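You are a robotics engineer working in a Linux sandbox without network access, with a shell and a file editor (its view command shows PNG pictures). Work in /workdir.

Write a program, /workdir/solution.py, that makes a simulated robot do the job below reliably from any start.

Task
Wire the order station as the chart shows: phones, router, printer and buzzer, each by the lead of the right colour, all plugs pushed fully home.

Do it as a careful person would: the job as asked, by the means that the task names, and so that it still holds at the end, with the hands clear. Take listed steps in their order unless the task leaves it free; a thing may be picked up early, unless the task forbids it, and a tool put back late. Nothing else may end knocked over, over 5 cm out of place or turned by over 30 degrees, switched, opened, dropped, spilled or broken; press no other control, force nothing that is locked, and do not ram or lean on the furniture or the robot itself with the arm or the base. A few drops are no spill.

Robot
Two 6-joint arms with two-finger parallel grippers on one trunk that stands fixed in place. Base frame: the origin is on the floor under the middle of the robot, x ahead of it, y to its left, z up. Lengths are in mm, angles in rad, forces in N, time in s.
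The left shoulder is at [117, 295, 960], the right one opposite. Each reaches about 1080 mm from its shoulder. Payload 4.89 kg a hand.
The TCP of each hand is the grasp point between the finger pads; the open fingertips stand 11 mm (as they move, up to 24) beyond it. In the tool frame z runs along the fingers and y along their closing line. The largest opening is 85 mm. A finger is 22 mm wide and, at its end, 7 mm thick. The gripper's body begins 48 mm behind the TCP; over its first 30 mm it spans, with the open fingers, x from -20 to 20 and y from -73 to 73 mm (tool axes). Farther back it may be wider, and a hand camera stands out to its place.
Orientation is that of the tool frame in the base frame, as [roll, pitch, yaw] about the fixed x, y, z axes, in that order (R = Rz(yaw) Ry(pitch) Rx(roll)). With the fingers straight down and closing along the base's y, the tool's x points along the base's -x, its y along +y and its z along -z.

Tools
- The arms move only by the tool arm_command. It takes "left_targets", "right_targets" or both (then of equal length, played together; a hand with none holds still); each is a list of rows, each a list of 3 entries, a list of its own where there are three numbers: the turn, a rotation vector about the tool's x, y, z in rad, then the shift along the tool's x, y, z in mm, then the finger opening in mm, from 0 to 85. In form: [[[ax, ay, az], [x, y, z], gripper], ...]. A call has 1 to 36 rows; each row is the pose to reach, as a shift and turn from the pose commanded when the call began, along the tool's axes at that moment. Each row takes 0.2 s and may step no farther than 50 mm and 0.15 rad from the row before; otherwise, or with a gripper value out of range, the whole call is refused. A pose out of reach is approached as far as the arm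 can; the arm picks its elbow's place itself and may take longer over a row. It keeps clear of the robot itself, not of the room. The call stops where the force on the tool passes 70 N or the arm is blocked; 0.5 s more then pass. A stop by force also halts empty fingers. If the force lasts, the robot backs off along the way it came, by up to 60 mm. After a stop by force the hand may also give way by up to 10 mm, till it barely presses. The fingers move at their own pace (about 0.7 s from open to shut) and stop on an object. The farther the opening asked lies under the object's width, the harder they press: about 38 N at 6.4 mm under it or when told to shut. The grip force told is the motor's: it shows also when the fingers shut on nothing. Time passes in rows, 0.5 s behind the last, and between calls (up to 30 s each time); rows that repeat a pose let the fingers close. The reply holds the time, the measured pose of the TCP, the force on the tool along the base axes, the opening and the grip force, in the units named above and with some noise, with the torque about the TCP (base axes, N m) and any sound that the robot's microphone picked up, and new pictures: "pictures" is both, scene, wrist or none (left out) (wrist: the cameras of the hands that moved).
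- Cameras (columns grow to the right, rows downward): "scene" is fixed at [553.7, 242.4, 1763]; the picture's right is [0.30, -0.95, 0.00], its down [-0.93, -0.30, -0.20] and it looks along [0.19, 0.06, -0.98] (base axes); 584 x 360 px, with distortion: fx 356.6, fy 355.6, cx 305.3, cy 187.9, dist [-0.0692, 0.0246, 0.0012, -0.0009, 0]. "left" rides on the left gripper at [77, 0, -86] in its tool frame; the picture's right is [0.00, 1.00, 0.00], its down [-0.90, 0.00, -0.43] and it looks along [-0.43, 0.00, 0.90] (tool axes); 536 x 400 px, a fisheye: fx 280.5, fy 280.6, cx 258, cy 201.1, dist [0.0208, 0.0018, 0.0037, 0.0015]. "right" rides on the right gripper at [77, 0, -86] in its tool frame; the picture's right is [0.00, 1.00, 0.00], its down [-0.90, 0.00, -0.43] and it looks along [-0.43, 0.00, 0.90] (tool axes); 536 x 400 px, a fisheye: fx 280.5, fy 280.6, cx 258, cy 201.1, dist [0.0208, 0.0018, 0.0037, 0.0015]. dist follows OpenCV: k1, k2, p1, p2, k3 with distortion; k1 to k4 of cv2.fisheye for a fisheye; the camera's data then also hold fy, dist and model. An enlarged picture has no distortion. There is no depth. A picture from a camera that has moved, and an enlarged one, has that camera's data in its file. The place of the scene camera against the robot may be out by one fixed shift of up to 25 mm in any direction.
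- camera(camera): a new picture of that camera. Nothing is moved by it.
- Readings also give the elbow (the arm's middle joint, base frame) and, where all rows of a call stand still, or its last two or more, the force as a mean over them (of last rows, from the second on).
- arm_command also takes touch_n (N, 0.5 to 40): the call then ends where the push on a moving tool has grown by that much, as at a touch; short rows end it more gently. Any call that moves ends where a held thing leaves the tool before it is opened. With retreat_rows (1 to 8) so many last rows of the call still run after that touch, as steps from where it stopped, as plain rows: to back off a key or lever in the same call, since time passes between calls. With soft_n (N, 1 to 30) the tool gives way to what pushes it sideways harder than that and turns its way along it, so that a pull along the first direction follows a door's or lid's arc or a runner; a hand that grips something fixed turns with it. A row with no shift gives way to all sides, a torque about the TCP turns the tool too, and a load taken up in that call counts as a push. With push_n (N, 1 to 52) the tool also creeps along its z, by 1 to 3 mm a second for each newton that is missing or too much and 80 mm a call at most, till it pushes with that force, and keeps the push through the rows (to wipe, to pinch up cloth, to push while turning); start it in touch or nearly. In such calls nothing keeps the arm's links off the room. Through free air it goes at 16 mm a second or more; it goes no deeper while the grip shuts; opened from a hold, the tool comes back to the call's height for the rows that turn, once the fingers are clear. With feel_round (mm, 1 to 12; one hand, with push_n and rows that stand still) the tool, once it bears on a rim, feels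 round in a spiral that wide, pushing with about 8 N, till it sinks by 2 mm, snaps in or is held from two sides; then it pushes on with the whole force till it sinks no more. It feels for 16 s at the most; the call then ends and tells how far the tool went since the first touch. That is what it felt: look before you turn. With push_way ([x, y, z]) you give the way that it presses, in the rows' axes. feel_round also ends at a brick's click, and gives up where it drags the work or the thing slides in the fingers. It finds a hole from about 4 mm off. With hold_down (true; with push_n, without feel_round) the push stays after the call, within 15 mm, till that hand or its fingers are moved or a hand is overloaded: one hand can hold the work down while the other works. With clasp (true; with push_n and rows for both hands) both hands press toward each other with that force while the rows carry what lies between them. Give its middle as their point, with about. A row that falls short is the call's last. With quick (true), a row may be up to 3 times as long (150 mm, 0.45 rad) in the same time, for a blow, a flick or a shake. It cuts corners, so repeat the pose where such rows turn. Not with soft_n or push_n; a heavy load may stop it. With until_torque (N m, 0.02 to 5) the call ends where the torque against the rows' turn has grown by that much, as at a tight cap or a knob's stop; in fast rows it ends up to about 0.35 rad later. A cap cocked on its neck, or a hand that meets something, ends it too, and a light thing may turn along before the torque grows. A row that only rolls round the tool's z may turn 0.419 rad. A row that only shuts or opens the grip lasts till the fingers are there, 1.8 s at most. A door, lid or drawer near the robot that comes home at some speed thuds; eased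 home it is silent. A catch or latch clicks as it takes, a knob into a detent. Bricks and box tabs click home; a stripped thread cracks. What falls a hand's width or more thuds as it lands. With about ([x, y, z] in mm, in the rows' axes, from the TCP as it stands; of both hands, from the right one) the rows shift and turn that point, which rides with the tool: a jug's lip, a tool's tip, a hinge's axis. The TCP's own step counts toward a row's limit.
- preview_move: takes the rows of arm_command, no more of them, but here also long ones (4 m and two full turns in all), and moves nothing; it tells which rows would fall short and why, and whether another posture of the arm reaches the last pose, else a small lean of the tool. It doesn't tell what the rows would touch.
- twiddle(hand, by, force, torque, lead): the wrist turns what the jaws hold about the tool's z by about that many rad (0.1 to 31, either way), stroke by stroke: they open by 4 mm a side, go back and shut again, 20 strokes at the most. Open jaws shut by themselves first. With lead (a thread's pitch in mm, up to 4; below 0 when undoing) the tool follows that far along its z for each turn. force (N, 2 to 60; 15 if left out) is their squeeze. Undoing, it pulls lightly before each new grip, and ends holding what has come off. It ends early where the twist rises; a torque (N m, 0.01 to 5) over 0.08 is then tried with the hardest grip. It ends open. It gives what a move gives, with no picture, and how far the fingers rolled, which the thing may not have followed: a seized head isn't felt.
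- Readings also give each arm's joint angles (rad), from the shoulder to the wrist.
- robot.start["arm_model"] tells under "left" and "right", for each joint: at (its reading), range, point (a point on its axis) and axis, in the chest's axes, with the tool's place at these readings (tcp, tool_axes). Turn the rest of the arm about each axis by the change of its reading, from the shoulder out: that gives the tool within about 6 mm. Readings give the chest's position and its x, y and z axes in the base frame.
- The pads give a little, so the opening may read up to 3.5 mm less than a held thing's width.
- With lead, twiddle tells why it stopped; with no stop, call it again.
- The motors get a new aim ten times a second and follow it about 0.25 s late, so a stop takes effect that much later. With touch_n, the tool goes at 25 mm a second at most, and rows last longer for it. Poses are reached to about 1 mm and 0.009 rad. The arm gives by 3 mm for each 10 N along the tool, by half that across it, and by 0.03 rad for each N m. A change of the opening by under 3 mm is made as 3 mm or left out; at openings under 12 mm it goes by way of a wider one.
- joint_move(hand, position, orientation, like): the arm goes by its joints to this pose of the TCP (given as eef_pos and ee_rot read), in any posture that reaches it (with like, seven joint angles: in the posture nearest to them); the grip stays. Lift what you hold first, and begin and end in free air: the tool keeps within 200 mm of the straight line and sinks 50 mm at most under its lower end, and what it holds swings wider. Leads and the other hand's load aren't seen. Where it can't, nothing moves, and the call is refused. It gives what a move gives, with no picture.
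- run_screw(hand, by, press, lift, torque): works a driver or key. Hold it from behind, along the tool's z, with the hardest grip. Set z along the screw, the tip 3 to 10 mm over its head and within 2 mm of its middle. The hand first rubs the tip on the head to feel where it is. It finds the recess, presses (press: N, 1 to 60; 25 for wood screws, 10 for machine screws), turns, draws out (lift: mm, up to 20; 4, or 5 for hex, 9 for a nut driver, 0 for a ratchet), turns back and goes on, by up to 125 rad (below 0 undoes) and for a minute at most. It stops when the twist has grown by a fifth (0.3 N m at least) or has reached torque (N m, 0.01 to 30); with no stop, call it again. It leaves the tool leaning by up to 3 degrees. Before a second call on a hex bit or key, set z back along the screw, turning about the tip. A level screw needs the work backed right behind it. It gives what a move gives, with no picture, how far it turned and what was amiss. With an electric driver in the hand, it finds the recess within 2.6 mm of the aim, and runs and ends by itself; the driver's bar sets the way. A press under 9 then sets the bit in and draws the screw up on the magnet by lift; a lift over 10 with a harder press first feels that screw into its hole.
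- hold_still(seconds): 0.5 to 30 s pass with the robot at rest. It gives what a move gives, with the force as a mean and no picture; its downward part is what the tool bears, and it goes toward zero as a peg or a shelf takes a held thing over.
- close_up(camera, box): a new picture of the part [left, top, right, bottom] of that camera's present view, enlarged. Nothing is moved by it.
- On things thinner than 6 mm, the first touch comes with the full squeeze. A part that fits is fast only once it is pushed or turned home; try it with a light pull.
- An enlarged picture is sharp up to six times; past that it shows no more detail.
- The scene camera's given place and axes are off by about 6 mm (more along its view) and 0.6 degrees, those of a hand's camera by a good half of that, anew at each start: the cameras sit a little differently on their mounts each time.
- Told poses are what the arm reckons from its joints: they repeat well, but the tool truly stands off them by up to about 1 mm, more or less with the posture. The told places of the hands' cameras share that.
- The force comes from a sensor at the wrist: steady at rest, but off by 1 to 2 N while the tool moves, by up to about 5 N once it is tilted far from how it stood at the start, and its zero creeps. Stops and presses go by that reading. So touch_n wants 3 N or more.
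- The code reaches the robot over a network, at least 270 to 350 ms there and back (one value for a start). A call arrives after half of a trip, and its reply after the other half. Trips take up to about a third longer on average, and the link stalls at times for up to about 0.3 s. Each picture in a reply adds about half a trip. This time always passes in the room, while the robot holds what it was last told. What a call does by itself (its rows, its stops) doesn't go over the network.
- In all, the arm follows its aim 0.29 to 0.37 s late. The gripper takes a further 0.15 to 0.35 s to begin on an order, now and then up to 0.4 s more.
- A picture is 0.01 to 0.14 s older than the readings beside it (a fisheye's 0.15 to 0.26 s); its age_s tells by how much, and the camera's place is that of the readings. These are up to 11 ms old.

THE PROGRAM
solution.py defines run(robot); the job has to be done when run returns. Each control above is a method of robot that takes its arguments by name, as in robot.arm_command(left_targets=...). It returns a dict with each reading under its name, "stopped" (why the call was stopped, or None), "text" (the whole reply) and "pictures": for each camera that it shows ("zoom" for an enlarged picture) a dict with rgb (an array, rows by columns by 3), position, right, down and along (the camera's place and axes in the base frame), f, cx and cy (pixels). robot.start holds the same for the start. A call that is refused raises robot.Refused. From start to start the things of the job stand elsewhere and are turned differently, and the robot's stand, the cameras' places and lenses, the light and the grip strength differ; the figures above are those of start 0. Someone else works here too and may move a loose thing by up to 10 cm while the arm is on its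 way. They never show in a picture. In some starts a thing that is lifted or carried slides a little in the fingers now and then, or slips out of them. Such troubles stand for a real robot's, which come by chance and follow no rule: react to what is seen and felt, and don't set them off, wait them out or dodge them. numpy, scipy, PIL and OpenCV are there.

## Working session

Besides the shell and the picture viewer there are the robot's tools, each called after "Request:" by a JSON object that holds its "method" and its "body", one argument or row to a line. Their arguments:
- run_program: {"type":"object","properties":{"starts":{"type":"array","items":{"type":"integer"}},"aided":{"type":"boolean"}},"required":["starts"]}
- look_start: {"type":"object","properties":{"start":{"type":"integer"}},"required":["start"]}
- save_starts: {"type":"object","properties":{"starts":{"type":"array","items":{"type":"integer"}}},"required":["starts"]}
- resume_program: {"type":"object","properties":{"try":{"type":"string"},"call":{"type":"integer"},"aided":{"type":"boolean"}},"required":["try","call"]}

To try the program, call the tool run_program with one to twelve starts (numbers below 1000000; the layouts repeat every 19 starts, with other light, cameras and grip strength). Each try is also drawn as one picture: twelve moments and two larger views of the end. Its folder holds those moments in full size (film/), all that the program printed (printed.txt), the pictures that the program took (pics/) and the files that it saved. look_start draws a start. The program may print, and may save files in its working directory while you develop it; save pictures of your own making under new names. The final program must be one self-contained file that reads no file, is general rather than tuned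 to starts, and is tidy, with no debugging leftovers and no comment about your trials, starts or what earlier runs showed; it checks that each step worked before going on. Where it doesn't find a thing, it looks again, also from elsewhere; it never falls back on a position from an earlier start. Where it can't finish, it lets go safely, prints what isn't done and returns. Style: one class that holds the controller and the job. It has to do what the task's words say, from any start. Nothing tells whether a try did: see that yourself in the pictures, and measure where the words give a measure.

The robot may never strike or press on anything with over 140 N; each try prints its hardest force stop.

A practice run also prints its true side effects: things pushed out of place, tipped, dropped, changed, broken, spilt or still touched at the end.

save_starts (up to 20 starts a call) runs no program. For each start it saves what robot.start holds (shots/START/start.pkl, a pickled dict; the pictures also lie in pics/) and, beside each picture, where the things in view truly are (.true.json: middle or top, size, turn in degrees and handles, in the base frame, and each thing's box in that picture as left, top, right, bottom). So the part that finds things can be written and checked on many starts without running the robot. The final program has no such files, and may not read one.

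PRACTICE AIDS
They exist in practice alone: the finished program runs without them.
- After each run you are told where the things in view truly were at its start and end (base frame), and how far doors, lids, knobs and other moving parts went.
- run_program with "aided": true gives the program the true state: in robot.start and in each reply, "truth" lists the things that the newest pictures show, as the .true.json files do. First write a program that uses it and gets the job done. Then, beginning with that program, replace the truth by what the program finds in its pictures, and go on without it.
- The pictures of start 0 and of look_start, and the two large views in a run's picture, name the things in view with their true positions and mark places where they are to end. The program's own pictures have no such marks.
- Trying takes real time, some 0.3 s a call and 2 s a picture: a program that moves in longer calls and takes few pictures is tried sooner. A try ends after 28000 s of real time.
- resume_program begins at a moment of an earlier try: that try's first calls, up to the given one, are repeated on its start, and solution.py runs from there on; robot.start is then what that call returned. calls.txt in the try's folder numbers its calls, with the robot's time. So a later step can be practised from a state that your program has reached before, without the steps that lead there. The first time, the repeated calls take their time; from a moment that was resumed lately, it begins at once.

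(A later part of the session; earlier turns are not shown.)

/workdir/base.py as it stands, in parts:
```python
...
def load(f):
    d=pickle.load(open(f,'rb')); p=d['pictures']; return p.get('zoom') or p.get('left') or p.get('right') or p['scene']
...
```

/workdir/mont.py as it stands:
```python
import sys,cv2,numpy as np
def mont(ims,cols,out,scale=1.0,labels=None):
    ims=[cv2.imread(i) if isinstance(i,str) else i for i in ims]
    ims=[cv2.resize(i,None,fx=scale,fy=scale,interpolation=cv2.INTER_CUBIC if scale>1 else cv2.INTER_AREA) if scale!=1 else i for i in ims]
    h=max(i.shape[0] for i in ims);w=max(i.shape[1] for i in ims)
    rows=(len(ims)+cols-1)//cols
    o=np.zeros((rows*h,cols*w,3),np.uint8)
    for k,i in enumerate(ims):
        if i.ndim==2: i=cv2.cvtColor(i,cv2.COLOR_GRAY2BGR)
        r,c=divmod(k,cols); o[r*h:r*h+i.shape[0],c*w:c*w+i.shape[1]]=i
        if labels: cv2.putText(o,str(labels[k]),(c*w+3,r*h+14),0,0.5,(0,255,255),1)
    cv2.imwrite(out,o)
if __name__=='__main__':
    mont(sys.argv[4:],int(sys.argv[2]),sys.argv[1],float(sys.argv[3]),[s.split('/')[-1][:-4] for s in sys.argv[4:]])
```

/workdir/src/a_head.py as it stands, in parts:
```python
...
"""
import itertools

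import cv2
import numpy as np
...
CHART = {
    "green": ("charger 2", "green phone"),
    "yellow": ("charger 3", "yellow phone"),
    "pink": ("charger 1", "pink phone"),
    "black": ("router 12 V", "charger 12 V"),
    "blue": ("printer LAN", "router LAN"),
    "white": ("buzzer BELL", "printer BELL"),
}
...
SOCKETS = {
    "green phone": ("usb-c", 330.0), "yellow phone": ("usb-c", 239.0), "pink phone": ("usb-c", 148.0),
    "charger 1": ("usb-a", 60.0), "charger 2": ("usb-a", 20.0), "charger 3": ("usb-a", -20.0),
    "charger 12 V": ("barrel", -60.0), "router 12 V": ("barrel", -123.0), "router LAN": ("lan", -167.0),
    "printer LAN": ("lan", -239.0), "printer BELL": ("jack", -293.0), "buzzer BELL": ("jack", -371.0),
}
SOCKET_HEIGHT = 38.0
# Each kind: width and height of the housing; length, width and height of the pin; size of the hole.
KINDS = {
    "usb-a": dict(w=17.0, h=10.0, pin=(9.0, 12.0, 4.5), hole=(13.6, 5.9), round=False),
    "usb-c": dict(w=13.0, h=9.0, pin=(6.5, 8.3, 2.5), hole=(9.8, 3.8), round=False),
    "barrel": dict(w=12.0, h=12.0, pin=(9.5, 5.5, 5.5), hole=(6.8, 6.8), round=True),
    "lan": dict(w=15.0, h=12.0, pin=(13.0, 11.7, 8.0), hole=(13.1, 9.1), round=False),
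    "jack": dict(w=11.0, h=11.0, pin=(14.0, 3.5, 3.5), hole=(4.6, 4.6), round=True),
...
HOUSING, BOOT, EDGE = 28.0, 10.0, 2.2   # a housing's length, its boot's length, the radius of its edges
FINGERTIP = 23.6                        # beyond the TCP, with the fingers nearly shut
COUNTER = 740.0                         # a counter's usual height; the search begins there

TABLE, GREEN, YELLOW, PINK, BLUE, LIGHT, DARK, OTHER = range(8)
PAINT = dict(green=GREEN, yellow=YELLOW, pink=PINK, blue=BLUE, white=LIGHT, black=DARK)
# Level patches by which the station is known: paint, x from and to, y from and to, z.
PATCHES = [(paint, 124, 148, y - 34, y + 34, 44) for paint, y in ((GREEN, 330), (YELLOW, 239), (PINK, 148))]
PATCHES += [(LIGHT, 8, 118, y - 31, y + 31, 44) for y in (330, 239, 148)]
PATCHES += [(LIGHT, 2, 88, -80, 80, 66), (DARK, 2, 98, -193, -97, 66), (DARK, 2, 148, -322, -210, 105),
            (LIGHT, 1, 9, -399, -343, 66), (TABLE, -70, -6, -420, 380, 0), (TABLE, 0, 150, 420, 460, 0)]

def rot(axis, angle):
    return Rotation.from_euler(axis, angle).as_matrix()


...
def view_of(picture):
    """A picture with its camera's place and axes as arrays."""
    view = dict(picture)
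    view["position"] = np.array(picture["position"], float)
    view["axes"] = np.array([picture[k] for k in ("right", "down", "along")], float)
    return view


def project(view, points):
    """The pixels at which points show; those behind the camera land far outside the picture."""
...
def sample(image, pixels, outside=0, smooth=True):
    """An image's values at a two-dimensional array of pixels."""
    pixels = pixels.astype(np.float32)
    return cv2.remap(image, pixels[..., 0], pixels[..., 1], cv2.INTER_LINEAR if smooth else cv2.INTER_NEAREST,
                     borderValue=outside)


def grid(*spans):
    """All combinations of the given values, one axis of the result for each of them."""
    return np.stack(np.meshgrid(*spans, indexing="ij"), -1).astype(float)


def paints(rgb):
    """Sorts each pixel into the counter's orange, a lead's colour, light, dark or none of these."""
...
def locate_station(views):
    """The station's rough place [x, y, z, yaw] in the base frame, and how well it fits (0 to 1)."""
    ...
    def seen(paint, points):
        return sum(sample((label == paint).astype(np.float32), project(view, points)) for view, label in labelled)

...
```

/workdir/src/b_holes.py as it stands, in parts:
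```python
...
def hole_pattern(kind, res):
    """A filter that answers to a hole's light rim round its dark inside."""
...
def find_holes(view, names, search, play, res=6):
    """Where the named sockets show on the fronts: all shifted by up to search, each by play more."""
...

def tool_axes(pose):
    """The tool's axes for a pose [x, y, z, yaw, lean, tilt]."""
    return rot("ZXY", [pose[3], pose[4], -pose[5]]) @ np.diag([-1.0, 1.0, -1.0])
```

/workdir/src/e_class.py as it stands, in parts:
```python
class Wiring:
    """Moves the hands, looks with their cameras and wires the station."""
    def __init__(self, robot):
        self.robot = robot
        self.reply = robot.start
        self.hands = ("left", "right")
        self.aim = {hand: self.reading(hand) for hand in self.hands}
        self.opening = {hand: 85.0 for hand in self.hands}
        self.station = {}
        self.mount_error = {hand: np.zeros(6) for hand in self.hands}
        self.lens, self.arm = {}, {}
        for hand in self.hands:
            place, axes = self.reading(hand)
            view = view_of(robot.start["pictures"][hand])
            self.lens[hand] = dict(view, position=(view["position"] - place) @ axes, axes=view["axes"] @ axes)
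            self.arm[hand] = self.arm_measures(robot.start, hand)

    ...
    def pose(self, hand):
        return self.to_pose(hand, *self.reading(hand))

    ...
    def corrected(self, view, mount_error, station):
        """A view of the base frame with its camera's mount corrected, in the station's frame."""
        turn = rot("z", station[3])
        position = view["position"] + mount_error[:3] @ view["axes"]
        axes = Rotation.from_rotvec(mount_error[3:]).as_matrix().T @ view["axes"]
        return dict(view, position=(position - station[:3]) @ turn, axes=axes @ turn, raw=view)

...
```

View /workdir/v/a.png

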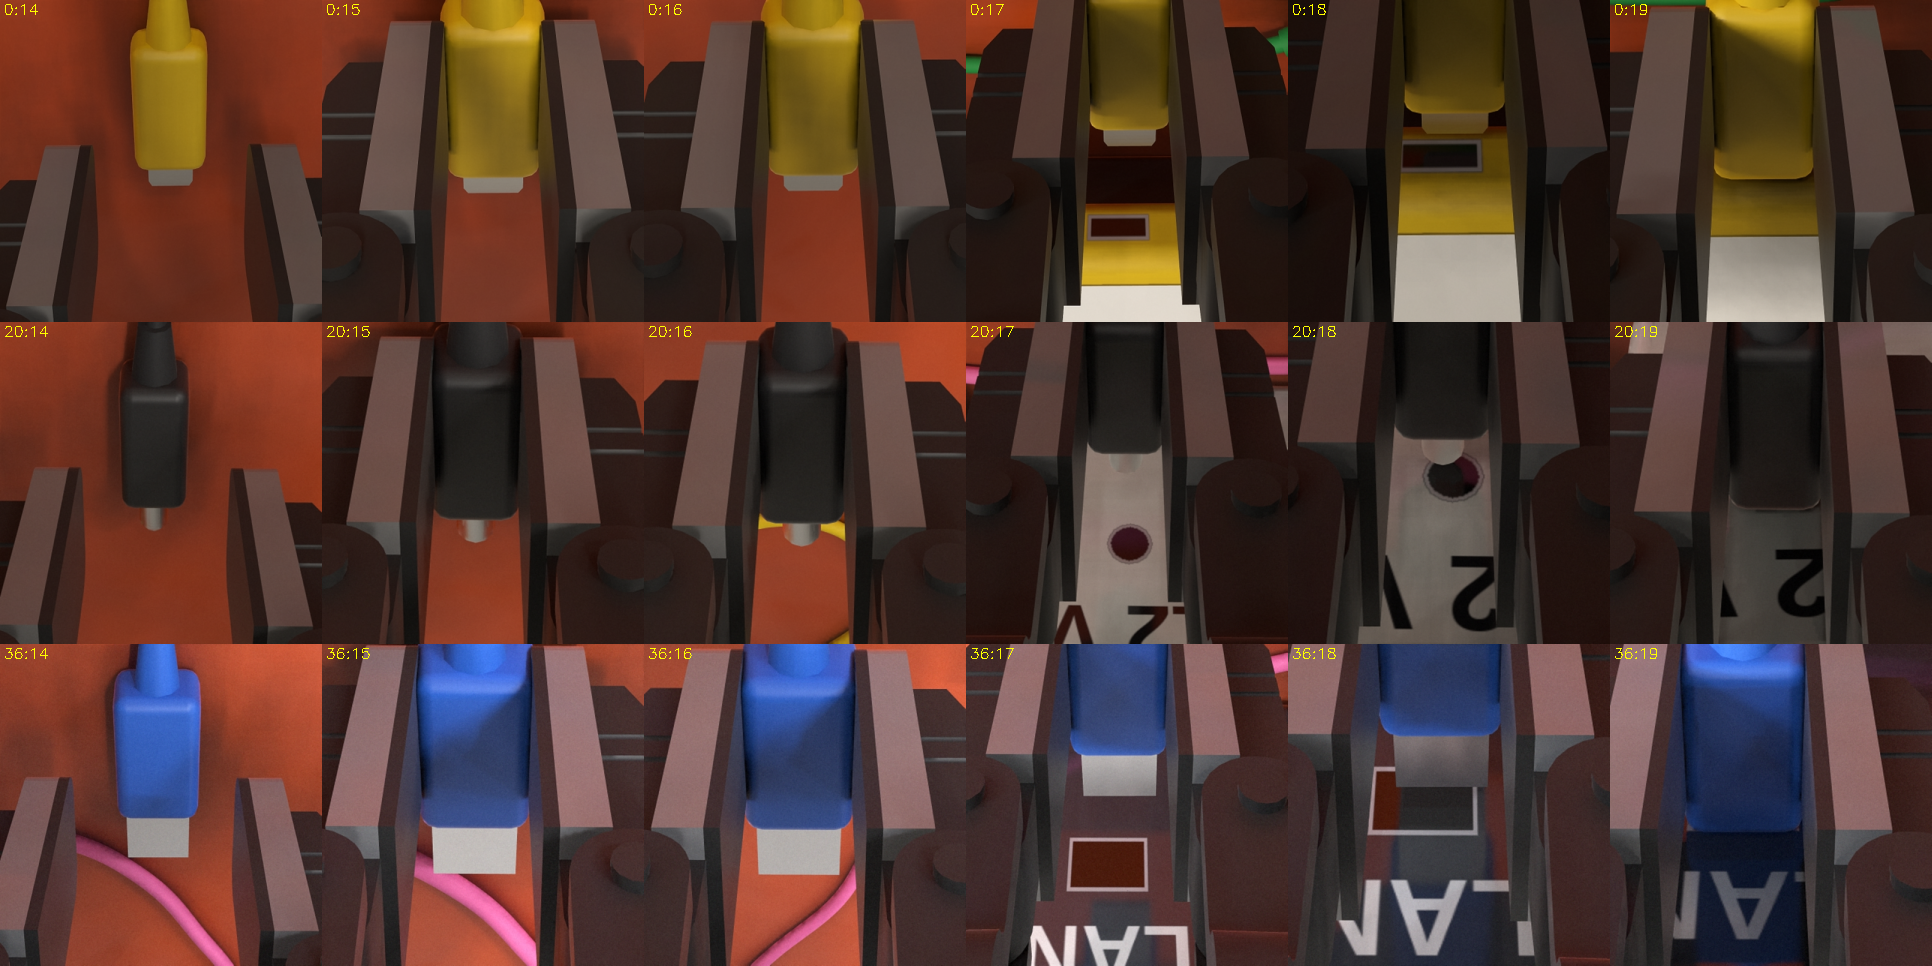

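```bash
cd /workdir; python3 - <<'E'
import re
s=open('src/a_head.py').read()
s=s.replace('("usb-c", 239.0)','("usb-c", 238.0)').replace('("usb-c", 148.0)','("usb-c", 146.0)').replace('-167.0','-171.0').replace('-239.0','-243.0').replace('-293.0','-297.0').replace('-371.0','-375.0')
open('src/a_head.py','w').write(s)
s=open('src/b_holes.py').read()
s=s.replace('''cv2.filter2D(sample(grey, pixels, np.nan), -1, hole_pattern(SOCKETS[name][0], res)) \\
            if False else ''','')
open('src/b_holes.py','w').write(s)
E
cat src/a_head.py src/b_holes.py src/e_class.py > lib.py
cat > t.py <<'E'
import pickle,numpy as np
from lib import *
np.set_printoptions(suppress=True,linewidth=150,precision=2)
ch = ['charger 1', 'charger 2', 'charger 3', 'charger 12 V']
groups=[ch,ch,ch[:2],ch[:2],ch[:2],['green phone', 'yellow phone'],['yellow phone', 'pink phone'],['charger 12 V','router 12 V', 'router LAN'],['router LAN','printer LAN', 'printer BELL'],['printer BELL', 'buzzer BELL']]
obs=[];st0=[]
names=list(SOCKETS)
for k,s in enumerate((0,20,36,16)):
    for n,g in enumerate(groups):
        v=pickle.load(open(f'runs/007_start{s}/v{n+1:03d}.pkl','rb'))
        last=pickle.load(open(f'runs/007_start{s}/v011.pkl','rb'))
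        vv=Wiring.corrected(None,v['raw'],np.zeros(6),last['station'])
        f=find_holes(vv,g,9,2.5)
        for nm,p in f.items(): obs.append((k,v['raw'],names.index(nm),project(vv,p)))
    st0.append(last['station'])
print(len(obs))
def unpack(x):
    return x[:40].reshape(4,10), x[40:52], x[52], x[53:65]
def res(x,show=False):
    P,ys,h,dz=unpack(x); out=[]
    for k,raw,i,px in obs:
        v=Wiring.corrected(None,raw,P[k,4:],P[k,:4]); S=np.array([0,ys[i],h+dz[i]])
        out.append((project(v,S)-px)*np.linalg.norm(S-v['position'])/v['f']/0.3)
    if show: return np.array(out)*0.3
    return np.concatenate(out+[(P[:,2]-740)/0.3,(P[:,4:]/[3,3,3,.005,.005,.005]).ravel(),[(ys[4]-20)*10],dz/0.3])
x0=np.r_[np.concatenate([np.r_[s,np.zeros(6)] for s in st0]),[SOCKETS[n][1] for n in names],38,np.zeros(12)]
r=least_squares(res,x0,loss='soft_l1',x_scale='jac')
P,ys,h,dz=unpack(r.x); print(P[:,:3],np.degrees(P[:,3]),P[:,4:7],np.degrees(P[:,7:]),ys,h,dz,sep='\n'); e=res(r.x,True); print(e.std(0),abs(e).max(0))
E
python3 t.py; python3 - <<'E'
import json,glob
for s in (0,20,36,16):
    t=json.load(open(glob.glob(f'/workdir/shots/{s}/pics/*scene*.true.json')[0])); 
    print(s, t[:1] if isinstance(t,list) else list(t)[:5])
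E
```

```text
104
[[814.72 346.01 739.95]
 [815.59 245.16 740.11]
 [815.04 293.22 739.92]
 [814.85 345.91 740.02]]
[-0.02  0.14 -0.04 -0.04]
[[-0.74  2.71  1.08]
 [ 1.62  1.14 -1.33]
 [ 2.05  3.07 -0.91]
 [ 2.09  1.56 -0.18]]
[[-0.01  0.03  0.43]
 [ 0.31 -0.11 -0.33]
 [ 0.15 -0.14 -0.1 ]
 [ 0.08  0.51  0.34]]
[ 329.87  237.9   145.96   60.     20.    -19.99  -59.93 -122.95 -170.83 -242.89 -296.85 -374.76]
40.72140030452342
[ 0.02 -0.03 -0.11  0.02 -0.04  0.02  0.03 -0.06  0.02  0.03  0.04  0.05]
[0.13 0.13] [0.37 0.34]
0 ['time_s', 'things']
20 ['time_s', 'things']
36 ['time_s', 'things']
16 ['time_s', 'things']
```

```bash
cd /workdir; sed -i 's/^SOCKET_HEIGHT = 38.0/SOCKET_HEIGHT = 40.0/; s/((GREEN, 330), (YELLOW, 239), (PINK, 148))/((GREEN, 330), (YELLOW, 238), (PINK, 146))/; s/for y in (330, 239, 148)/for y in (330, 238, 146)/; s/(DARK, 2, 98, -193, -97, 66), (DARK, 2, 148, -322, -210, 105)/(DARK, 2, 98, -195, -99, 66), (DARK, 2, 148, -326, -214, 105)/; s/(LIGHT, 1, 9, -399, -343, 66)/(LIGHT, 1, 9, -403, -347, 66)/' src/a_head.py; cat src/a_head.py src/b_holes.py src/e_class.py > lib.py
cat > t.py <<'E'
import pickle,json,glob,numpy as np
from lib import *
for s in range(19):
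    st=pickle.load(open(f'shots/{s}/start.pkl','rb'))
    p,fit=locate_station([view_of(v) for v in st['pictures'].values()])
    if abs(p[3])<0.2: p=np.array([815 if p[0]<840 else 865, 245+50.3*round((p[1]-245)/50.3),740,0])
    else: p=np.array([707,-443,740,-np.pi/4])
    th={}
    for k in (s,s+19):
      for f in glob.glob(f'shots/{k}/pics/*.true.json'):
        for t in json.load(open(f))['things']:
            if 'plug' in t['name']: th[(t['name'],tuple(np.round(np.array(t['centre'])/15)))]=t
    out=[];seen=[]
    for (n,_),t in sorted(th.items()):
        c=(np.array(t['centre'])-p[:3])@rot('z',p[3])
        if any(np.linalg.norm(c-q)<8 for q in seen): continue
        seen.append(c)
        out.append(f"{n[:3]}{c[0]:.0f},{c[1]:.0f}@{(t['yaw']+90-np.degrees(p[3])+180)%360-180:.0f}" + (f'z{c[2]:.0f}' if c[2]>7.5 else ''))
    print(s,p[:2].round(),' '.join(out))
E
python3 t.py
```

```text
0 [815. 346.] bla-92,85@86 bla-48,82@91 blu-84,-241@78 blu-41,-250@78 gre-60,273@114 gre-20,292@114 pin-114,-11@110 pin-76,6@108 yel-167,275@76 yel-124,265@76
1 [815. 245.] bla-156,55@105 bla-113,66@105 blu-93,-237@113 blu-52,-220@113 gre-61,270@99 gre-18,279@99 pin-63,81@123 pin-27,106@123 yel-141,373@71 yel-99,360@71
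2 [815. 295.] bla-174,-31@72 bla-133,-44@72 blu-77,-232@59 blu-42,-257@57 gre-5,388@117 gre34,409@117 pin-98,95@76 pin-55,85@76 yel-101,444@69 yel-60,430@69
3 [815. 396.] bla-188,25@74 bla-146,12@74 blu-98,-214@80 blu-55,-221@80 gre-81,402@69 gre-40,387@69 pin-92,-33@82 pin-48,-38@82 yel-170,304@99 yel-127,313@99
4 [865. 245.] bla-160,60@68 bla-119,44@68 blu-85,-274@68 blu-44,-291@68 gre-88,353@130 gre-54,382@130 pin-79,36@82 pin-35,31@82 yel-179,276@62 yel-139,257@62
5 [865. 295.] bla-69,181@104 bla-27,191@106 blu-99,-224@72 blu-57,-237@72 gre-38,411@95 gre5,416@95 pin-96,-55@122 pin-59,-30@122 yel-141,387@55 yel-104,363@55
6 [865. 245.] bla-181,56@51 bla-147,28@51 blu-96,-276@82 blu-52,-282@82 gre-53,334@112 gre-13,352@112 pin-89,73@103 pin-46,84@103 yel-187,234@79 yel-144,227@79
7 [865. 295.] bla-163,62@105 bla-118,72@108 blu-102,-275@85 blu-58,-279@85 gre26,418@59 gre65,397@59 pin-100,4@86 pin-56,2@86 yel-191,264@91 yel-147,266@91
8 [865. 245.] bla-189,88@77 bla-146,77@77 blu-93,-245@94 blu-49,-246@93 gre-53,378@76 gre-10,368@76 pin-109,-14@68 pin-68,-29@68 yel-157,413@74 yel-114,402@74
9 [815. 346.] bla-169,-31@67 bla-129,-48@67 blu-87,-281@74 blu-44,-293@74 gre-40,393@80 gre3,386@80 pin-96,68@71 pin-54,55@71 yel-134,414@84 yel-90,411@84
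10 [815. 295.] bla-164,-34@111 bla-123,-18@111 blu-182,-200@75 blu-139,-211@75 gre-85,343@68 gre-44,328@68 pin-100,84@76 pin-57,75@76 yel-185,307@78 yel-142,299@78
11 [ 707. -443.] bla-180,98@78 bla-138,88@78 blu-101,-254@123 blu-65,-229@123 gre-55,414@56 gre-18,390@56 pin-103,43@90 pin-59,45@90 yel-192,319@92 yel-148,322@92
12 [815. 346.] bla-118,98@74 bla-76,86@74 blu-75,-243@69 blu-45,-239@67 gre-88,363@78 gre-46,354@83 pin-120,-26@87 pin-76,-26@87 yel-175,393@101 yel-131,402@108
13 [865. 245.] bla-179,68@83 bla-135,63@83 blu-145,-196@65 blu-105,-214@65 gre12,402@123 gre49,427@123 pin-100,57@83 pin-56,54@83 yel-173,353@69 yel-132,338@69
14 [ 707. -443.] bla-42,86@56 bla-78,110@56 blu-89,-240@83 blu-45,-246@83 gre-30,409@82 gre13,404@82 pin-88,8@106 pin-47,21@106 yel-182,291@73 yel-140,280@73
15 [ 707. -443.] bla-153,88@95 bla-110,91@95 blu-73,-209@108 blu-30,-194@108 gre-78,386@60 gre-39,366@60 pin-81,-34@120 pin-43,-11@120 yel-178,301@87 yel-134,301@87
16 [815. 346.] bla-173,93@94 bla-129,96@94 blu-102,-196@75 blu-60,-207@75 gre-96,351@79 gre-52,344@79 pin-93,81@99 pin-49,89@99 yel-179,292@53 yel-143,266@53
17 [815. 295.] bla-146,93@64 bla-106,75@65 blu-108,-236@96 blu-65,-231@96 gre-91,319@76 gre-47,310@76 pin-90,-16@74 pin-47,-27@74 yel-60,392@80 yel-17,385@80
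18 [815. 245.] bla-105,84@82 bla-60,75@96 blu-114,-195@63 blu-62,-194@70 gre-94,240@92 gre-50,243@92 pin-89,-38@94 pin-42,-35@93 yel-86,441@66 yel-46,425@66
```

```bash
cd /workdir; cat > t.py <<'E'
import pickle,numpy as np,itertools
from lib import *
from mont import mont
D=[(0,150,y-36,y+36,34,46) for y in (330,238,146)]+[(0,90,-82,82,0,68),(0,100,-197,-97,0,68),(0,150,-328,-212,0,107),(0,60,-405,-345,0,68)]
def box(im,v,b,col=(0,255,0)):
    P=np.array(list(itertools.product(b[0:2],b[2:4],b[4:6])),float); p=project(v,P)
    for i in range(8):
        for k in (1,2,4):
            if not i&k: cv2.line(im,tuple(int(a*8) for a in p[i]),tuple(int(a*8) for a in p[i|k]),col,1,cv2.LINE_AA,3)
ims=[]
for n in (1,2,6,7,8,9,10,13):
    v=pickle.load(open(f'runs/007_start0/v{n:03d}.pkl','rb'))
    v=Wiring.corrected(None,v['raw'],np.r_[-0.74,2.71,1.08,np.radians([-0.01,0.03,0.43])],np.array([814.72,346.01,740.6,0]))
    im=(255*(v['rgb'][...,::-1]/255.)**0.6).astype(np.uint8).copy()
    for b in D: box(im,v,b)
    ims.append(im)
mont(ims,4,'v/a.png',0.9)
E
python3 t.py
```

```text
(no output)
```

View /workdir/v/a.png

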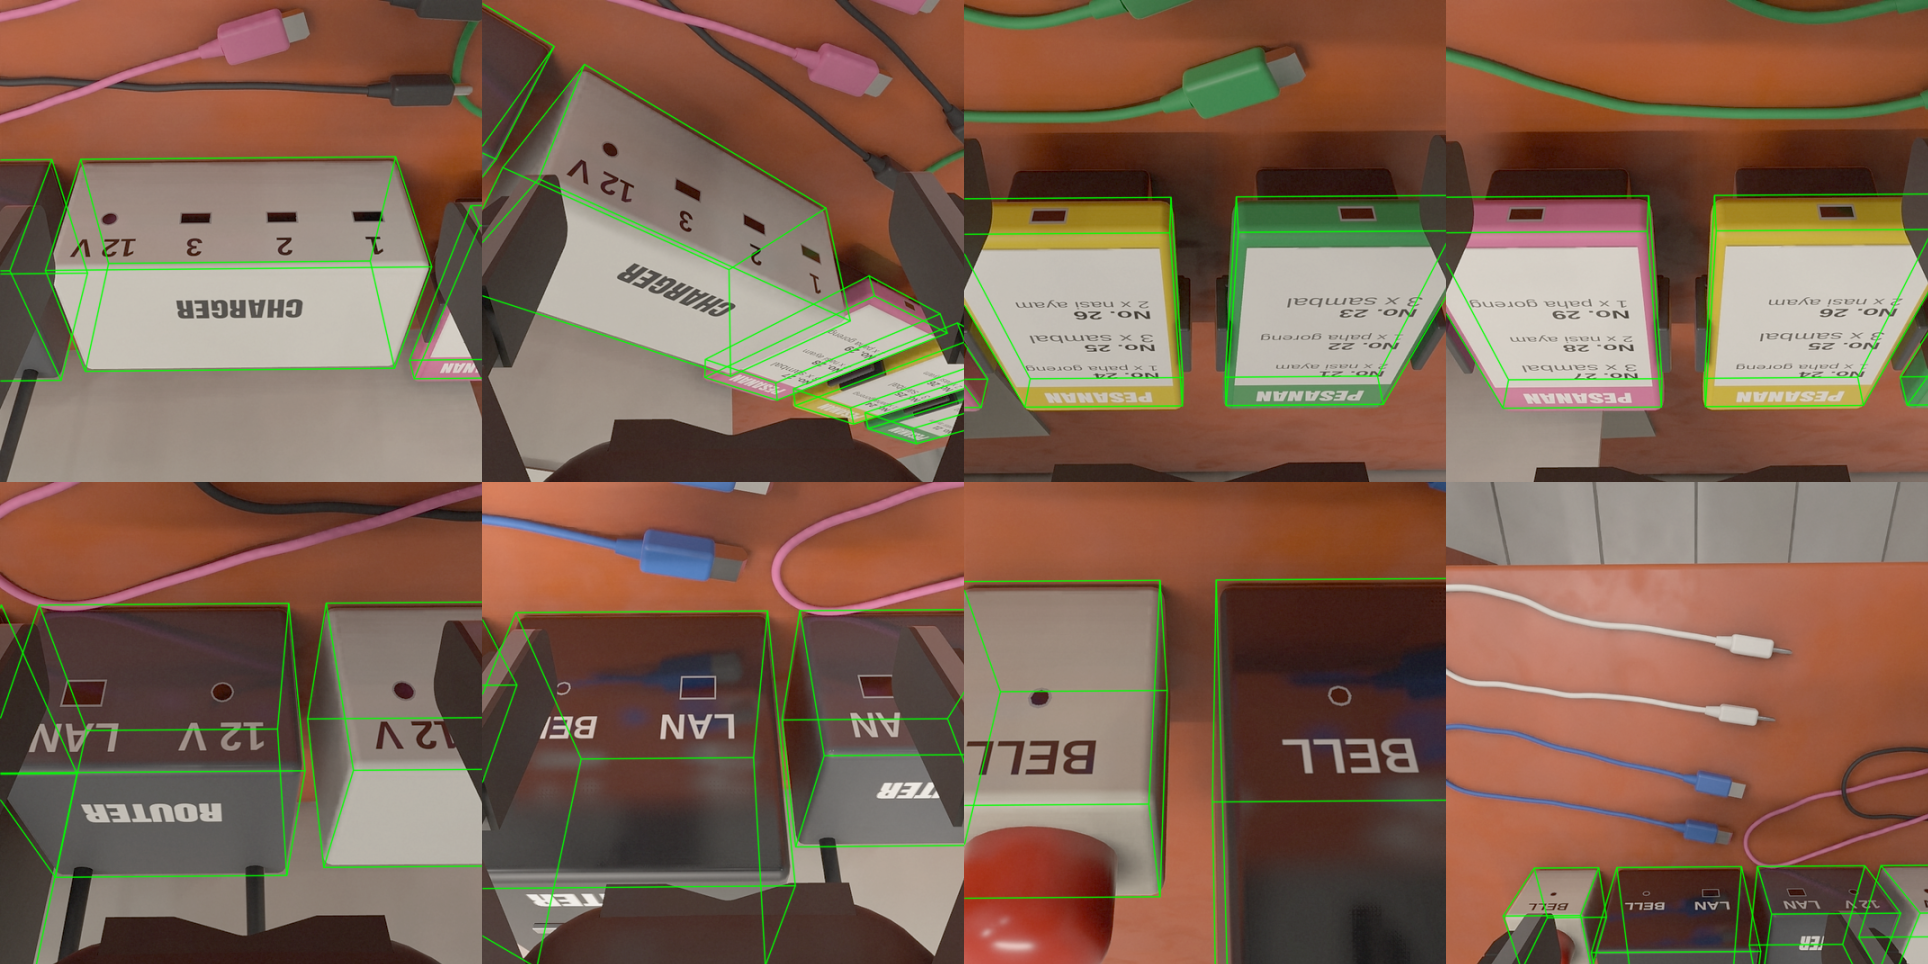

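```bash
cd /workdir; python3 - <<'E'
s=open('src/a_head.py').read()
s=s.replace('''COUNTER = 740.0                         # a counter's usual height; the search begins there
''','''COUNTER = 740.0                         # a counter's usual height; the search begins there
# The devices as boxes, each by its lowest and its highest corner.
DEVICES = [box for y in (330, 238, 146) for box in (((0, y - 36, 34), (150, y + 36, 46)),
                                                    ((28, y - 30, 0), (150, y + 30, 34)),
                                                    ((55, y - 43, 0), (100, y + 43, 52)))]
DEVICES += [((0, -82, 0), (90, 82, 68)), ((0, -197, 0), (100, -97, 68)), ((85, -197, 0), (105, -97, 190)),
            ((0, -328, 0), (150, -212, 107)), ((30, -320, 0), (150, -220, 160)),
            ((0, -405, 0), (60, -345, 68)), ((8, -397, 0), (52, -353, 112)), ((135, -280, 0), (300, 200, 480))]
''')
s=s.replace('import itertools\n','import itertools\nfrom dataclasses import dataclass, replace\n')
open('src/a_head.py','w').write(s)
s=open('src/b_holes.py').read()
i=s.index('def tool_axes')
s=s[:i].rstrip()+'\n'
open('src/b_holes.py','w').write(s)
E
cat > src/c_plugs.py <<'E'


def tool_axes(pose):
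    """The tool's axes for a pose [x, y, z, yaw, lean, tilt]."""
    return rot("ZXY", [pose[3], pose[4], -pose[5]]) @ np.diag([-1.0, 1.0, -1.0])


def hand_pieces(opening):
    """The corners of the hand's convex pieces, in the tool's axes from between the fingertips."""
    g = opening / 2
    # Each piece by its lower and its upper end: half its width, y from and to, height over the fingertips.
    finger = [((11, g, g + 7.5, 0), (11, g, g + 7.5, 37.5)), ((8, g + 7, g + 8, 6), (8, g + 7, g + 14, 16)),
              ((8, g + 7, g + 14, 16), (11, g + 7, g + 16, 38)), ((19.5, g + 4, g + 18, 36), (19.5, g + 4, g + 31, 46)),
              ((19.5, g + 4, g + 31, 46), (19.5, 10, max(65, g + 32), 85)),
              ((19.5, 10, max(65, g + 32), 85), (19.5, 0, max(62, g + 32), 112)), ((38, 0, 42, 98), (45, 0, 45, 190))]
    pieces = [[(x, side * y, -h) for w, y0, y1, h in ends for x in (-w, w) for y in (y0, y1)]
              for ends in finger for side in (-1, 1)]
    return np.array(pieces + [list(itertools.product((52, 102), (-25, 25), (-100, -145)))], float)


def hand_mask(view):
    """The pixels that the camera's own fingers cover."""
    mask = np.zeros(view["rgb"].shape[:2], np.uint8)
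    for piece in view["pose"][:3] + hand_pieces(view["opening"])[:10] @ tool_axes(view["pose"]).T:
        cv2.fillConvexPoly(mask, cv2.convexHull(np.rint(project(view, piece)).astype(np.int32)), 1)
    return mask


def in_sight(view, points, pixels):
    """Which points neither a device nor a finger hides, given the pixels at which they should show."""
    way = points - view["position"] + 1e-9
    seen = sample(view["fingers"], pixels, 1, smooth=False) == 0
    for box in DEVICES:
        a, b = ((corner - view["position"]) / way for corner in box)
        enter, leave = np.minimum(a, b).max(-1), np.maximum(a, b).min(-1)
        seen &= (enter > leave) | (enter > 0.995) | (leave < 0)
    return seen


@dataclass
class Plug:
    """A plug: the middle of its housing, and axes along its pin, across it and up."""
    colour: str
    kind: str
    place: np.ndarray
    axes: np.ndarray
    on_side: bool = False
    fit: float = 0.0

    @property
    def size(self):
        """The housing's width and height as it lies."""
        return (KINDS[self.kind]["w"], KINDS[self.kind]["h"])[::-1 if self.on_side else 1]

    @property
    def angles(self):
        """Yaw, roll and pitch, like a hand's yaw, lean and tilt."""
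        return Rotation.from_matrix(self.axes).as_euler("ZXY") * [1, 1, -1]

    @property
    def tip(self):
        return self.place + self.axes[:, 0] * (HOUSING / 2 + KINDS[self.kind]["pin"][0])

    def shifted(self, by):
        """The plug shifted along and turned about its own axes."""
        return replace(self, place=self.place + self.axes @ by[:3],
                       axes=self.axes @ Rotation.from_rotvec(by[3:]).as_matrix())

    def parts(self):
        """Points that span the housing, the boot, the pin and the start of the cable, in the plug's axes."""
        def rod(*ends):
            turn = np.arange(16) * np.pi / 8
            return np.array([(x, r * np.cos(a), r * np.sin(a)) for x, r in ends for a in turn])

        eighth = np.array([way for way in itertools.product(range(5), repeat=3) if sum(way) == 4], float)
        eighth = EDGE * eighth / np.linalg.norm(eighth, axis=1, keepdims=True)
        signs = grid(*[(-1, 1)] * 3).reshape(-1, 1, 3)
        housing = (signs * (np.array([HOUSING, *self.size]) / 2 - EDGE + eighth)).reshape(-1, 3)
        length, *across = KINDS[self.kind]["pin"]
        w, h = np.array(across[::-1] if self.on_side else across) / 2
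        end = HOUSING / 2
        pin = rod((end, w), (end + length, w)) if KINDS[self.kind]["round"] else \
            grid((end, end + length), (-w, w), (-h, h)).reshape(-1, 3)
        return housing, rod((-end, 3.9), (-end - BOOT, 2.8)), pin, rod((1 - end - BOOT, 2.2), (-end - BOOT - 8, 2.6))


def outline(view, plug):
    """Points of the plug's outline in a view: where on the plug, the way out in the picture, which part."""
    parts = plug.parts()
    pixels = [project(view, plug.place + part @ plug.axes.T).astype(np.float32) for part in parts]
    hulls = [cv2.convexHull(p, returnPoints=False)[:, 0] for p in pixels]
    per_mm = view["f"] / np.linalg.norm(plug.place - view["position"])
    from_behind = (view["position"] - plug.place) @ plug.axes[:, 0] < HOUSING / 2
    found = []
    for k in range(3):
        ring = np.r_[hulls[k], hulls[k][:1]]
        sides = np.diff(pixels[k][ring], axis=0)
        run = np.r_[0, np.cumsum(np.linalg.norm(sides, axis=1))]
        for at in np.arange(0.3, run[-1], 0.7 * per_mm):
            i = np.searchsorted(run, at) - 1
            share = (at - run[i]) / (run[i + 1] - run[i])
            pixel = (pixels[k][ring[i]] + share * sides[i]).tolist()
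            others = [j for j in range(4) if j != k and not (k == 0 and j == 2 and from_behind)]
            if all(cv2.pointPolygonTest(pixels[j][hulls[j]], pixel, True) < -0.4 * per_mm for j in others):
                found.append([*(parts[k][ring[i]] * (1 - share) + parts[k][ring[i + 1]] * share),
                              *(sides[i, ::-1] * [1, -1] / (run[i + 1] - run[i])), k])
    found = np.array(found)
    return found[:, :3], found[:, 3:5], found[:, 5], per_mm


def edges_near(view, plug, search):
    """Pairs the outline's points with the edges that the picture shows within search of them."""
    points, normals, part, per_mm = outline(view, plug)
    places = plug.place + points @ plug.axes.T
    pixels = project(view, places)
    seen = in_sight(view, places[:, None], (pixels + 1.2 * per_mm * normals)[:, None])[:, 0]
    step, span = 0.1, 7
    offsets = np.arange(-round(search / step) - span, round(search / step) + span + 1) * step
    lines = pixels[:, None] + normals[:, None] * offsets[:, None] * per_mm
    labels = sample(view["paints"], lines, OTHER, smooth=False)
    inside = np.where(part[:, None] == 2, labels != TABLE, labels == PAINT[plug.colour]).astype(np.float32)
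    drop = cv2.filter2D(inside, -1, np.sign(np.arange(span, -span - 1, -1.0))[None] / span, borderType=cv2.BORDER_REPLICATE)
    best = (drop - 0.15 * abs(offsets) / search)[:, span:-span].argmax(1) + span
    change = (np.gradient(np.sqrt(sample(view["rgb"].astype(np.float32), lines) + 8), axis=1) ** 2).sum(2)
    weight = change * np.exp(-0.5 * ((offsets - offsets[best, None]) / (1.5 / per_mm + 0.1)) ** 2) + 1e-12
    shift = (weight @ offsets) / weight.sum(1)
    clear = seen & (drop[np.arange(len(best)), best] > 0.6)
    return (points[clear], normals[clear], (pixels + normals * shift[:, None] * per_mm)[clear], per_mm,
            np.where(part[clear] == 2, 0.5, 1.0), np.where(part[seen] == 2, 0.5, 1.0).sum())


def fit_plug(views, guess, spread, search=3.0):
    """The plug moved from a guess, whose errors spread as given, until its outline fits the views."""
    by, spread = np.zeros(6), np.array(spread, float)
    for reach in (search, search * 0.7, max(search * 0.4, 0.9), 0.9, 0.7):
        pairs = [(view, *edges_near(view, guess.shifted(by), reach)) for view in views]

        def misses(x):
            plug = guess.shifted(x)
            return np.concatenate([((project(view, plug.place + points @ plug.axes.T) - edges) * normals).sum(1) / per_mm
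                                   for view, points, normals, edges, per_mm, _, _ in pairs])

        worth = np.concatenate([pair[5] for pair in pairs])
        for _ in range(4):
            miss = misses(by)
            slope = np.stack([(misses(by + 1e-4 * unit) - miss) / 1e-4 for unit in np.eye(6)], 1)
            weight = worth / (1 + (miss / (0.35 * reach)) ** 2) ** 2 / 0.35 ** 2
            by -= np.linalg.solve(slope.T @ (slope * weight[:, None]) + np.diag(spread ** -2),
                                  slope.T @ (miss * weight) + by / spread ** 2)
    agreement = worth @ np.exp(-0.5 * (misses(by) / 0.35) ** 2) / max(sum(pair[6] for pair in pairs), 20)
    return replace(guess.shifted(by), fit=agreement - 0.004 * ((by / spread) ** 2).sum())


def plan_view(view, xs, ys, height):
    """The paints that a view shows on a level plane, OTHER where it is hidden, and where it is in sight."""
    points = grid(xs, ys, height)[:, :, 0]
    pixels = project(view, points)
    seen = in_sight(view, points, pixels)
    return np.where(seen, sample(view["paints"], pixels, OTHER, smooth=False), OTHER), seen


def spot_plugs(view, colour, middle, radius):
    """Rough places of the plugs of one colour that lie on the counter within radius of a point."""
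    xs, ys = (np.arange(-radius - 30, radius + 30.5) + v for v in middle[:2])
    labels, _ = plan_view(view, xs, ys, 6.0)
    paint = (labels == PAINT[colour]).astype(np.float32)
    solid = cv2.blur(paint, (7, 7)) > 0.85
    solid &= cv2.blur((labels == TABLE).astype(np.float32), (45, 45)) > 0.25
    cells, found = np.argwhere(solid[30:-30, 30:-30]) + 30, []
    if not len(cells):
        return found
    window = grid(*[np.arange(-30, 31)] * 2)
    patches = np.lib.stride_tricks.sliding_window_view(paint, (61, 61))[cells[:, 0] - 30, cells[:, 1] - 30]
    yaws, patterns = np.arange(0, 2 * np.pi, np.pi / 18), []
    for yaw in yaws:
        along, across = np.moveaxis(window @ rot("z", yaw)[:2, :2], -1, 0)
        across = abs(across)
        zones = [(1.0, (abs(along) < 13) & (across < 5)), (0.35, (abs(along + 21) < 7) & (across < 2.2)),
                 (-0.6, (abs(along) < 14) & (abs(across - 13) < 2)), (-0.4, (abs(abs(along) - 20) < 4) & (abs(across - 7.5) < 2.5)),
                 (-0.2, (abs(along - 22) < 6) & (across < 3))]
        patterns.append(sum(weight * zone / zone.sum() for weight, zone in zones).ravel())
    scores = patches.reshape(len(cells), -1) @ np.array(patterns, np.float32).T
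    while scores.max() > 0.75 and len(found) < 4:
        cell, turn = np.unravel_index(scores.argmax(), scores.shape)
        near = np.linalg.norm(cells - cells[cell], axis=1)
        top = (scores[:, turn] > scores.max() - 0.03) & (near < 6)
        i, j = cells[top].mean(0)
        found.append((np.array([xs[0] + i, ys[0] + j]), yaws[turn]))
        offset = (cells - [i, j]) @ rot("z", yaws[turn])[:2, :2]
        scores[(abs(offset[:, 0]) < 24) & (abs(offset[:, 1]) < 10)] = 0
    return found


LYING = (3.0, 3.0, 1.0, 0.08, 0.06, 0.15)   # how far a plug on the counter may be from a first guess


def read_plug(views, colour, kinds, spot, yaw):
    """The best fitting plug at a rough place, of any of the kinds, flat or on its side."""
    tries = []
    for kind in kinds:
        for on_side in (False, True)[:1 if KINDS[kind]["round"] else 2]:
            for turn in (0, np.pi):
                plug = Plug(colour, kind, np.zeros(3), rot("z", yaw + turn), on_side)
                plug.place = np.array([*spot, plug.size[1] / 2])
                plug = fit_plug(views, plug, LYING)
                tries.append(replace(plug, fit=plug.fit - 0.04 * on_side))
    return max(tries, key=lambda plug: plug.fit), tries
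E
cat > mk.sh <<'E'
cat src/a_head.py src/b_holes.py src/c_plugs.py src/d_*.py src/e_class.py src/f_*.py 2>/dev/null > lib.py
E
sh mk.sh
cat > viz.py <<'E'
from lib import *
import pickle
from mont import mont
CAL={0:([814.72,346.01,740.6,-0.02],[-0.74,2.71,1.08,-0.01,0.03,0.43]),20:([815.59,245.16,740.7,0.14],[1.62,1.14,-1.33,0.31,-0.11,-0.33]),36:([815.04,293.22,740.6,-0.04],[2.05,3.07,-0.91,0.15,-0.14,-0.1]),16:([814.85,345.91,740.6,-0.04],[2.09,1.56,-0.18,0.08,0.51,0.34])}
def old(s,n):
    v=pickle.load(open(f'runs/007_start{s}/v{n:03d}.pkl','rb')); st,me=map(np.array,CAL[s]); st[3]=np.radians(st[3]); me[3:]=np.radians(me[3:])
    w=Wiring.corrected(None,v['raw'],me,st); pose=v['pose'].copy()
    pose[:3]=(v['station'][:3]+rot('z',v['station'][3])@pose[:3]-st[:3])@rot('z',st[3]); pose[3]+=v['station'][3]-st[3]
    w.update(pose=pose,opening=v['opening']); w['paints']=paints(w['rgb']); w['fingers']=hand_mask(w); return w
PAL=np.array([[30,80,200],[0,200,0],[0,230,230],[200,100,255],[255,80,0],[255,255,255],[0,0,0],[128,128,128]],np.uint8)
def draw(v,plugs=(),gamma=0.7,edges=True):
    im=(255*(v['rgb'][...,::-1]/255.)**gamma).astype(np.uint8).copy()
    cv2.drawContours(im,cv2.findContours(v['fingers'],cv2.RETR_LIST,cv2.CHAIN_APPROX_SIMPLE)[0],-1,(255,255,0),1)
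    for p in plugs:
        pts,nr,part,pm=outline(v,p)
        for q in project(v,p.place+pts@p.axes.T): cv2.circle(im,tuple(int(a*8) for a in q),8,(0,255,0),-1,cv2.LINE_AA,3)
        if edges:
            for q in edges_near(v,p,0.7)[2]: cv2.circle(im,tuple(int(a*8) for a in q),8,(255,0,255),-1,cv2.LINE_AA,3)
    return im
def say(p): return f"{p.colour} {p.kind}{' SIDE' if p.on_side else ''} {p.place.round(1)} {np.degrees(p.angles).round(1)} fit {p.fit:.2f}"
np.set_printoptions(suppress=True,linewidth=150,precision=2)
E
cat > t.py <<'E'
from viz import *
import time
ims=[]
for s in (0,20,36,16):
  for n,y in ((11,0),(12,260),(13,-260)):
    v=old(s,n); ps=[]
    for c,socks in CHART.items():
        t=time.time(); sp=spot_plugs(v,c,np.array([-110,y]),170); t1=time.time()-t
        for spot,yaw in sp:
            p,tr=read_plug([v],c,sorted({SOCKETS[k][0] for k in socks}),spot,yaw); ps.append(p)
            if s in (0,36): print(s,n,say(p),np.round(sorted([q.fit for q in tr])[::-1][1:3],2),round(t1,2),round(time.time()-t,2))
    ims.append(draw(v,ps,edges=False))
mont(ims[:3]+ims[6:9],3,'v/a.png',1.0)
E
python3 t.py
```

```text
0 11 pink usb-c [-113.7   -8.6    4.3] [109.6  -4.    0.7] fit 0.91 [0.75 0.69] 0.23 0.45
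0 11 pink usb-a [-74.9   6.8   4.5] [108.3  -8.6   3. ] fit 0.85 [0.63 0.55] 0.23 0.68
0 11 black barrel [-47.1  83.6   5.7] [90.8 -6.1  0. ] fit 0.72 [0.64] 0.23 0.28
0 11 black barrel [-91.4  86.4   5.4] [85.6 -6.9 -3.6] fit 0.70 [0.57] 0.23 0.34
0 11 black barrel [-48.3  60.4   5.9] [-82.6   0.   -0.1] fit 0.13 [0.07] 0.23 0.4
0 11 black barrel [-92.6  66.7   5.9] [87.1 -6.3 -0.3] fit 0.18 [0.12] 0.23 0.45
0 11 white jack [-227.7 -142.9    5.5] [92.7  0.9  0.2] fit 0.13 [0.04] 0.24 0.32
0 11 white jack [-228.1  144.7    5.5] [-90.2  -8.9  -0.5] fit 0.34 [0.09] 0.24 0.39
0 12 green usb-a [-19.1 293.2   4.5] [114.8   9.3   1.2] fit 0.82 [0.67 0.56] 0.23 0.44
0 12 green usb-c [-59.2 275.2   3.8] [114.1 -12.6   1.1] fit 0.86 [0.78 0.75] 0.23 0.66
0 12 yellow usb-a [-123.5  266.5    4.8] [76.5 -1.8  2.1] fit 0.93 [0.59 0.46] 0.22 0.45
0 12 yellow usb-c [-166.4  276.9    4.3] [76.3 -0.6  1. ] fit 0.93 [0.76 0.63] 0.22 0.67
0 12 black barrel [-47.2  86.2   6.3] [90.3 -8.2 -2.2] fit 0.39 [0.31] 0.21 0.27
0 12 black barrel [ 30.2 181.9   6. ] [-159.7    0.1    0.3] fit 0.11 [0.05] 0.21 0.33
0 12 black barrel [-91.3  88.3   6.1] [85.7 -7.5 -0.9] fit 0.48 [0.45] 0.21 0.39
0 12 black barrel [ 35.8 284.8   6.3] [-151.7    2.8   -0. ] fit 0.23 [0.09] 0.21 0.44
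0 12 white jack [-227.7  115.5    5.5] [-90.1  -9.9   0.6] fit 0.32 [0.31] 0.22 0.29
0 12 white jack [-228.1  354.     5.4] [89.8  8.8  0. ] fit 0.17 [0.14] 0.22 0.35
0 12 white jack [-229.4  333.8    5.6] [101.2   0.5   0.3] fit 0.11 [0.06] 0.22 0.42
0 13 black barrel [  10. -205.    6.] [10.  0. -0.] fit 0.00 [-0.] 0.22 0.27
0 13 black barrel [  16.2 -346.     6.1] [-178.5    0.4    0.1] fit 0.17 [0.14] 0.22 0.32
0 13 blue lan [ -39.7 -250.8    4.9] [77.8 -5.5  0.4] fit 0.78 [0.67 0.56] 0.22 0.34
0 13 blue lan [ -82.6 -241.2    5.1] [77.9 -7.1  3.1] fit 0.80 [0.71 0.56] 0.22 0.45
0 13 white jack [-135.3 -224.3    5.4] [81.8 -2.   0.4] fit 0.82 [0.63] 0.24 0.3
0 13 white jack [-178.8 -218.     5. ] [81.7 -2.1  0.7] fit 0.82 [0.62] 0.24 0.36
0 13 white jack [-229.  -128.1    5.5] [89.9 -0.2  0. ] fit 0.21 [0.2] 0.24 0.44
0 13 white jack [-231.9 -385.6    5.4] [73.  -1.3 -0.8] fit 0.35 [0.3] 0.24 0.52
36 11 pink usb-c [-88.5 -15.3   3.6] [ 73.3 -13.9   1.8] fit 0.83 [0.71 0.7 ] 0.21 0.43
36 11 pink usb-a [-46.2 -27.7   3.9] [ 73.6 -11.5   1.8] fit 0.80 [0.71 0.52] 0.21 0.64
36 11 black barrel [-144.9   93.4    5.4] [64.6  6.4 -2.2] fit 0.71 [0.55] 0.21 0.27
36 11 black barrel [-104.9   74.5    5.3] [64.7 -5.  -4.4] fit 0.76 [0.63] 0.21 0.32
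36 11 white jack [-227.9  143.8    5.5] [89.7 10.2  0.5] fit 0.34 [0.34] 0.22 0.29
36 11 white jack [-228.6 -144.4    5.5] [-90.2  -9.1   0.7] fit 0.34 [0.33] 0.22 0.36
36 11 white jack [-228.8  -41.4    5.5] [89.7  1.4  1. ] fit 0.27 [0.25] 0.22 0.42
36 12 green usb-a [-46.3 310.3   4.2] [ 75.1 -10.4  -1.5] fit 0.85 [0.59 0.59] 0.22 0.43
36 12 green usb-c [-89.3 320.8   3.6] [75.9 -8.1 -0.6] fit 0.89 [0.67 0.65] 0.22 0.65
36 12 yellow usb-c [-59.2 393.3   4.5] [79.  -1.4 -1.4] fit 0.93 [0.7  0.59] 0.26 0.58
36 12 black barrel [ 31.9 179.4   6.1] [29.9 -0.3 -0.9] fit 0.09 [0.08] 0.23 0.29
36 12 black barrel [ 37.7 283.5   6.5] [179.9   8.9  -0.6] fit 0.35 [0.31] 0.23 0.34
36 12 black barrel [-145.7   92.6    5.9] [-116.1    6.8    0.1] fit 0.60 [0.57] 0.23 0.41
36 12 white jack [-228.   372.9    5.4] [89.6  7.3  0.7] fit 0.28 [0.27] 0.27 0.35
36 12 white jack [-228.4  114.3    5.5] [-90.1  -9.1   0.5] fit 0.32 [0.31] 0.27 0.43
36 12 white jack [-230.9  335.2    5.5] [63.7 -0.5  0.2] fit 0.06 [0.04] 0.27 0.5
36 13 black barrel [  13.3 -205.     6. ] [-169.2   -0.2   -0. ] fit 0.01 [0.01] 0.25 0.31
36 13 black barrel [  14.5 -342.     6. ] [180.   0.  -0.] fit 0.00 [0.] 0.25 0.37
36 13 blue lan [ -63.4 -233.     5.8] [96.4 -3.4  1.7] fit 0.79 [0.7  0.56] 0.26 0.41
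36 13 blue lan [-107.1 -237.7    5.3] [95.7 -5.5  0.1] fit 0.83 [0.75 0.55] 0.26 0.57
36 13 white jack [-155.5 -213.9    5.3] [92.8 -0.  -0.7] fit 0.84 [0.63] 0.29 0.36
36 13 white jack [-199.4 -216.1    5.3] [92.9 -1.6 -0.1] fit 0.83 [0.6] 0.29 0.44
36 13 white jack [-228.6 -131.1    5.5] [89.9 -2.5  0.8] fit 0.31 [0.31] 0.29 0.53
36 13 white jack [-232.9 -387.     5.4] [-107.4   -1.7    0.6] fit 0.31 [0.29] 0.29 0.63
```

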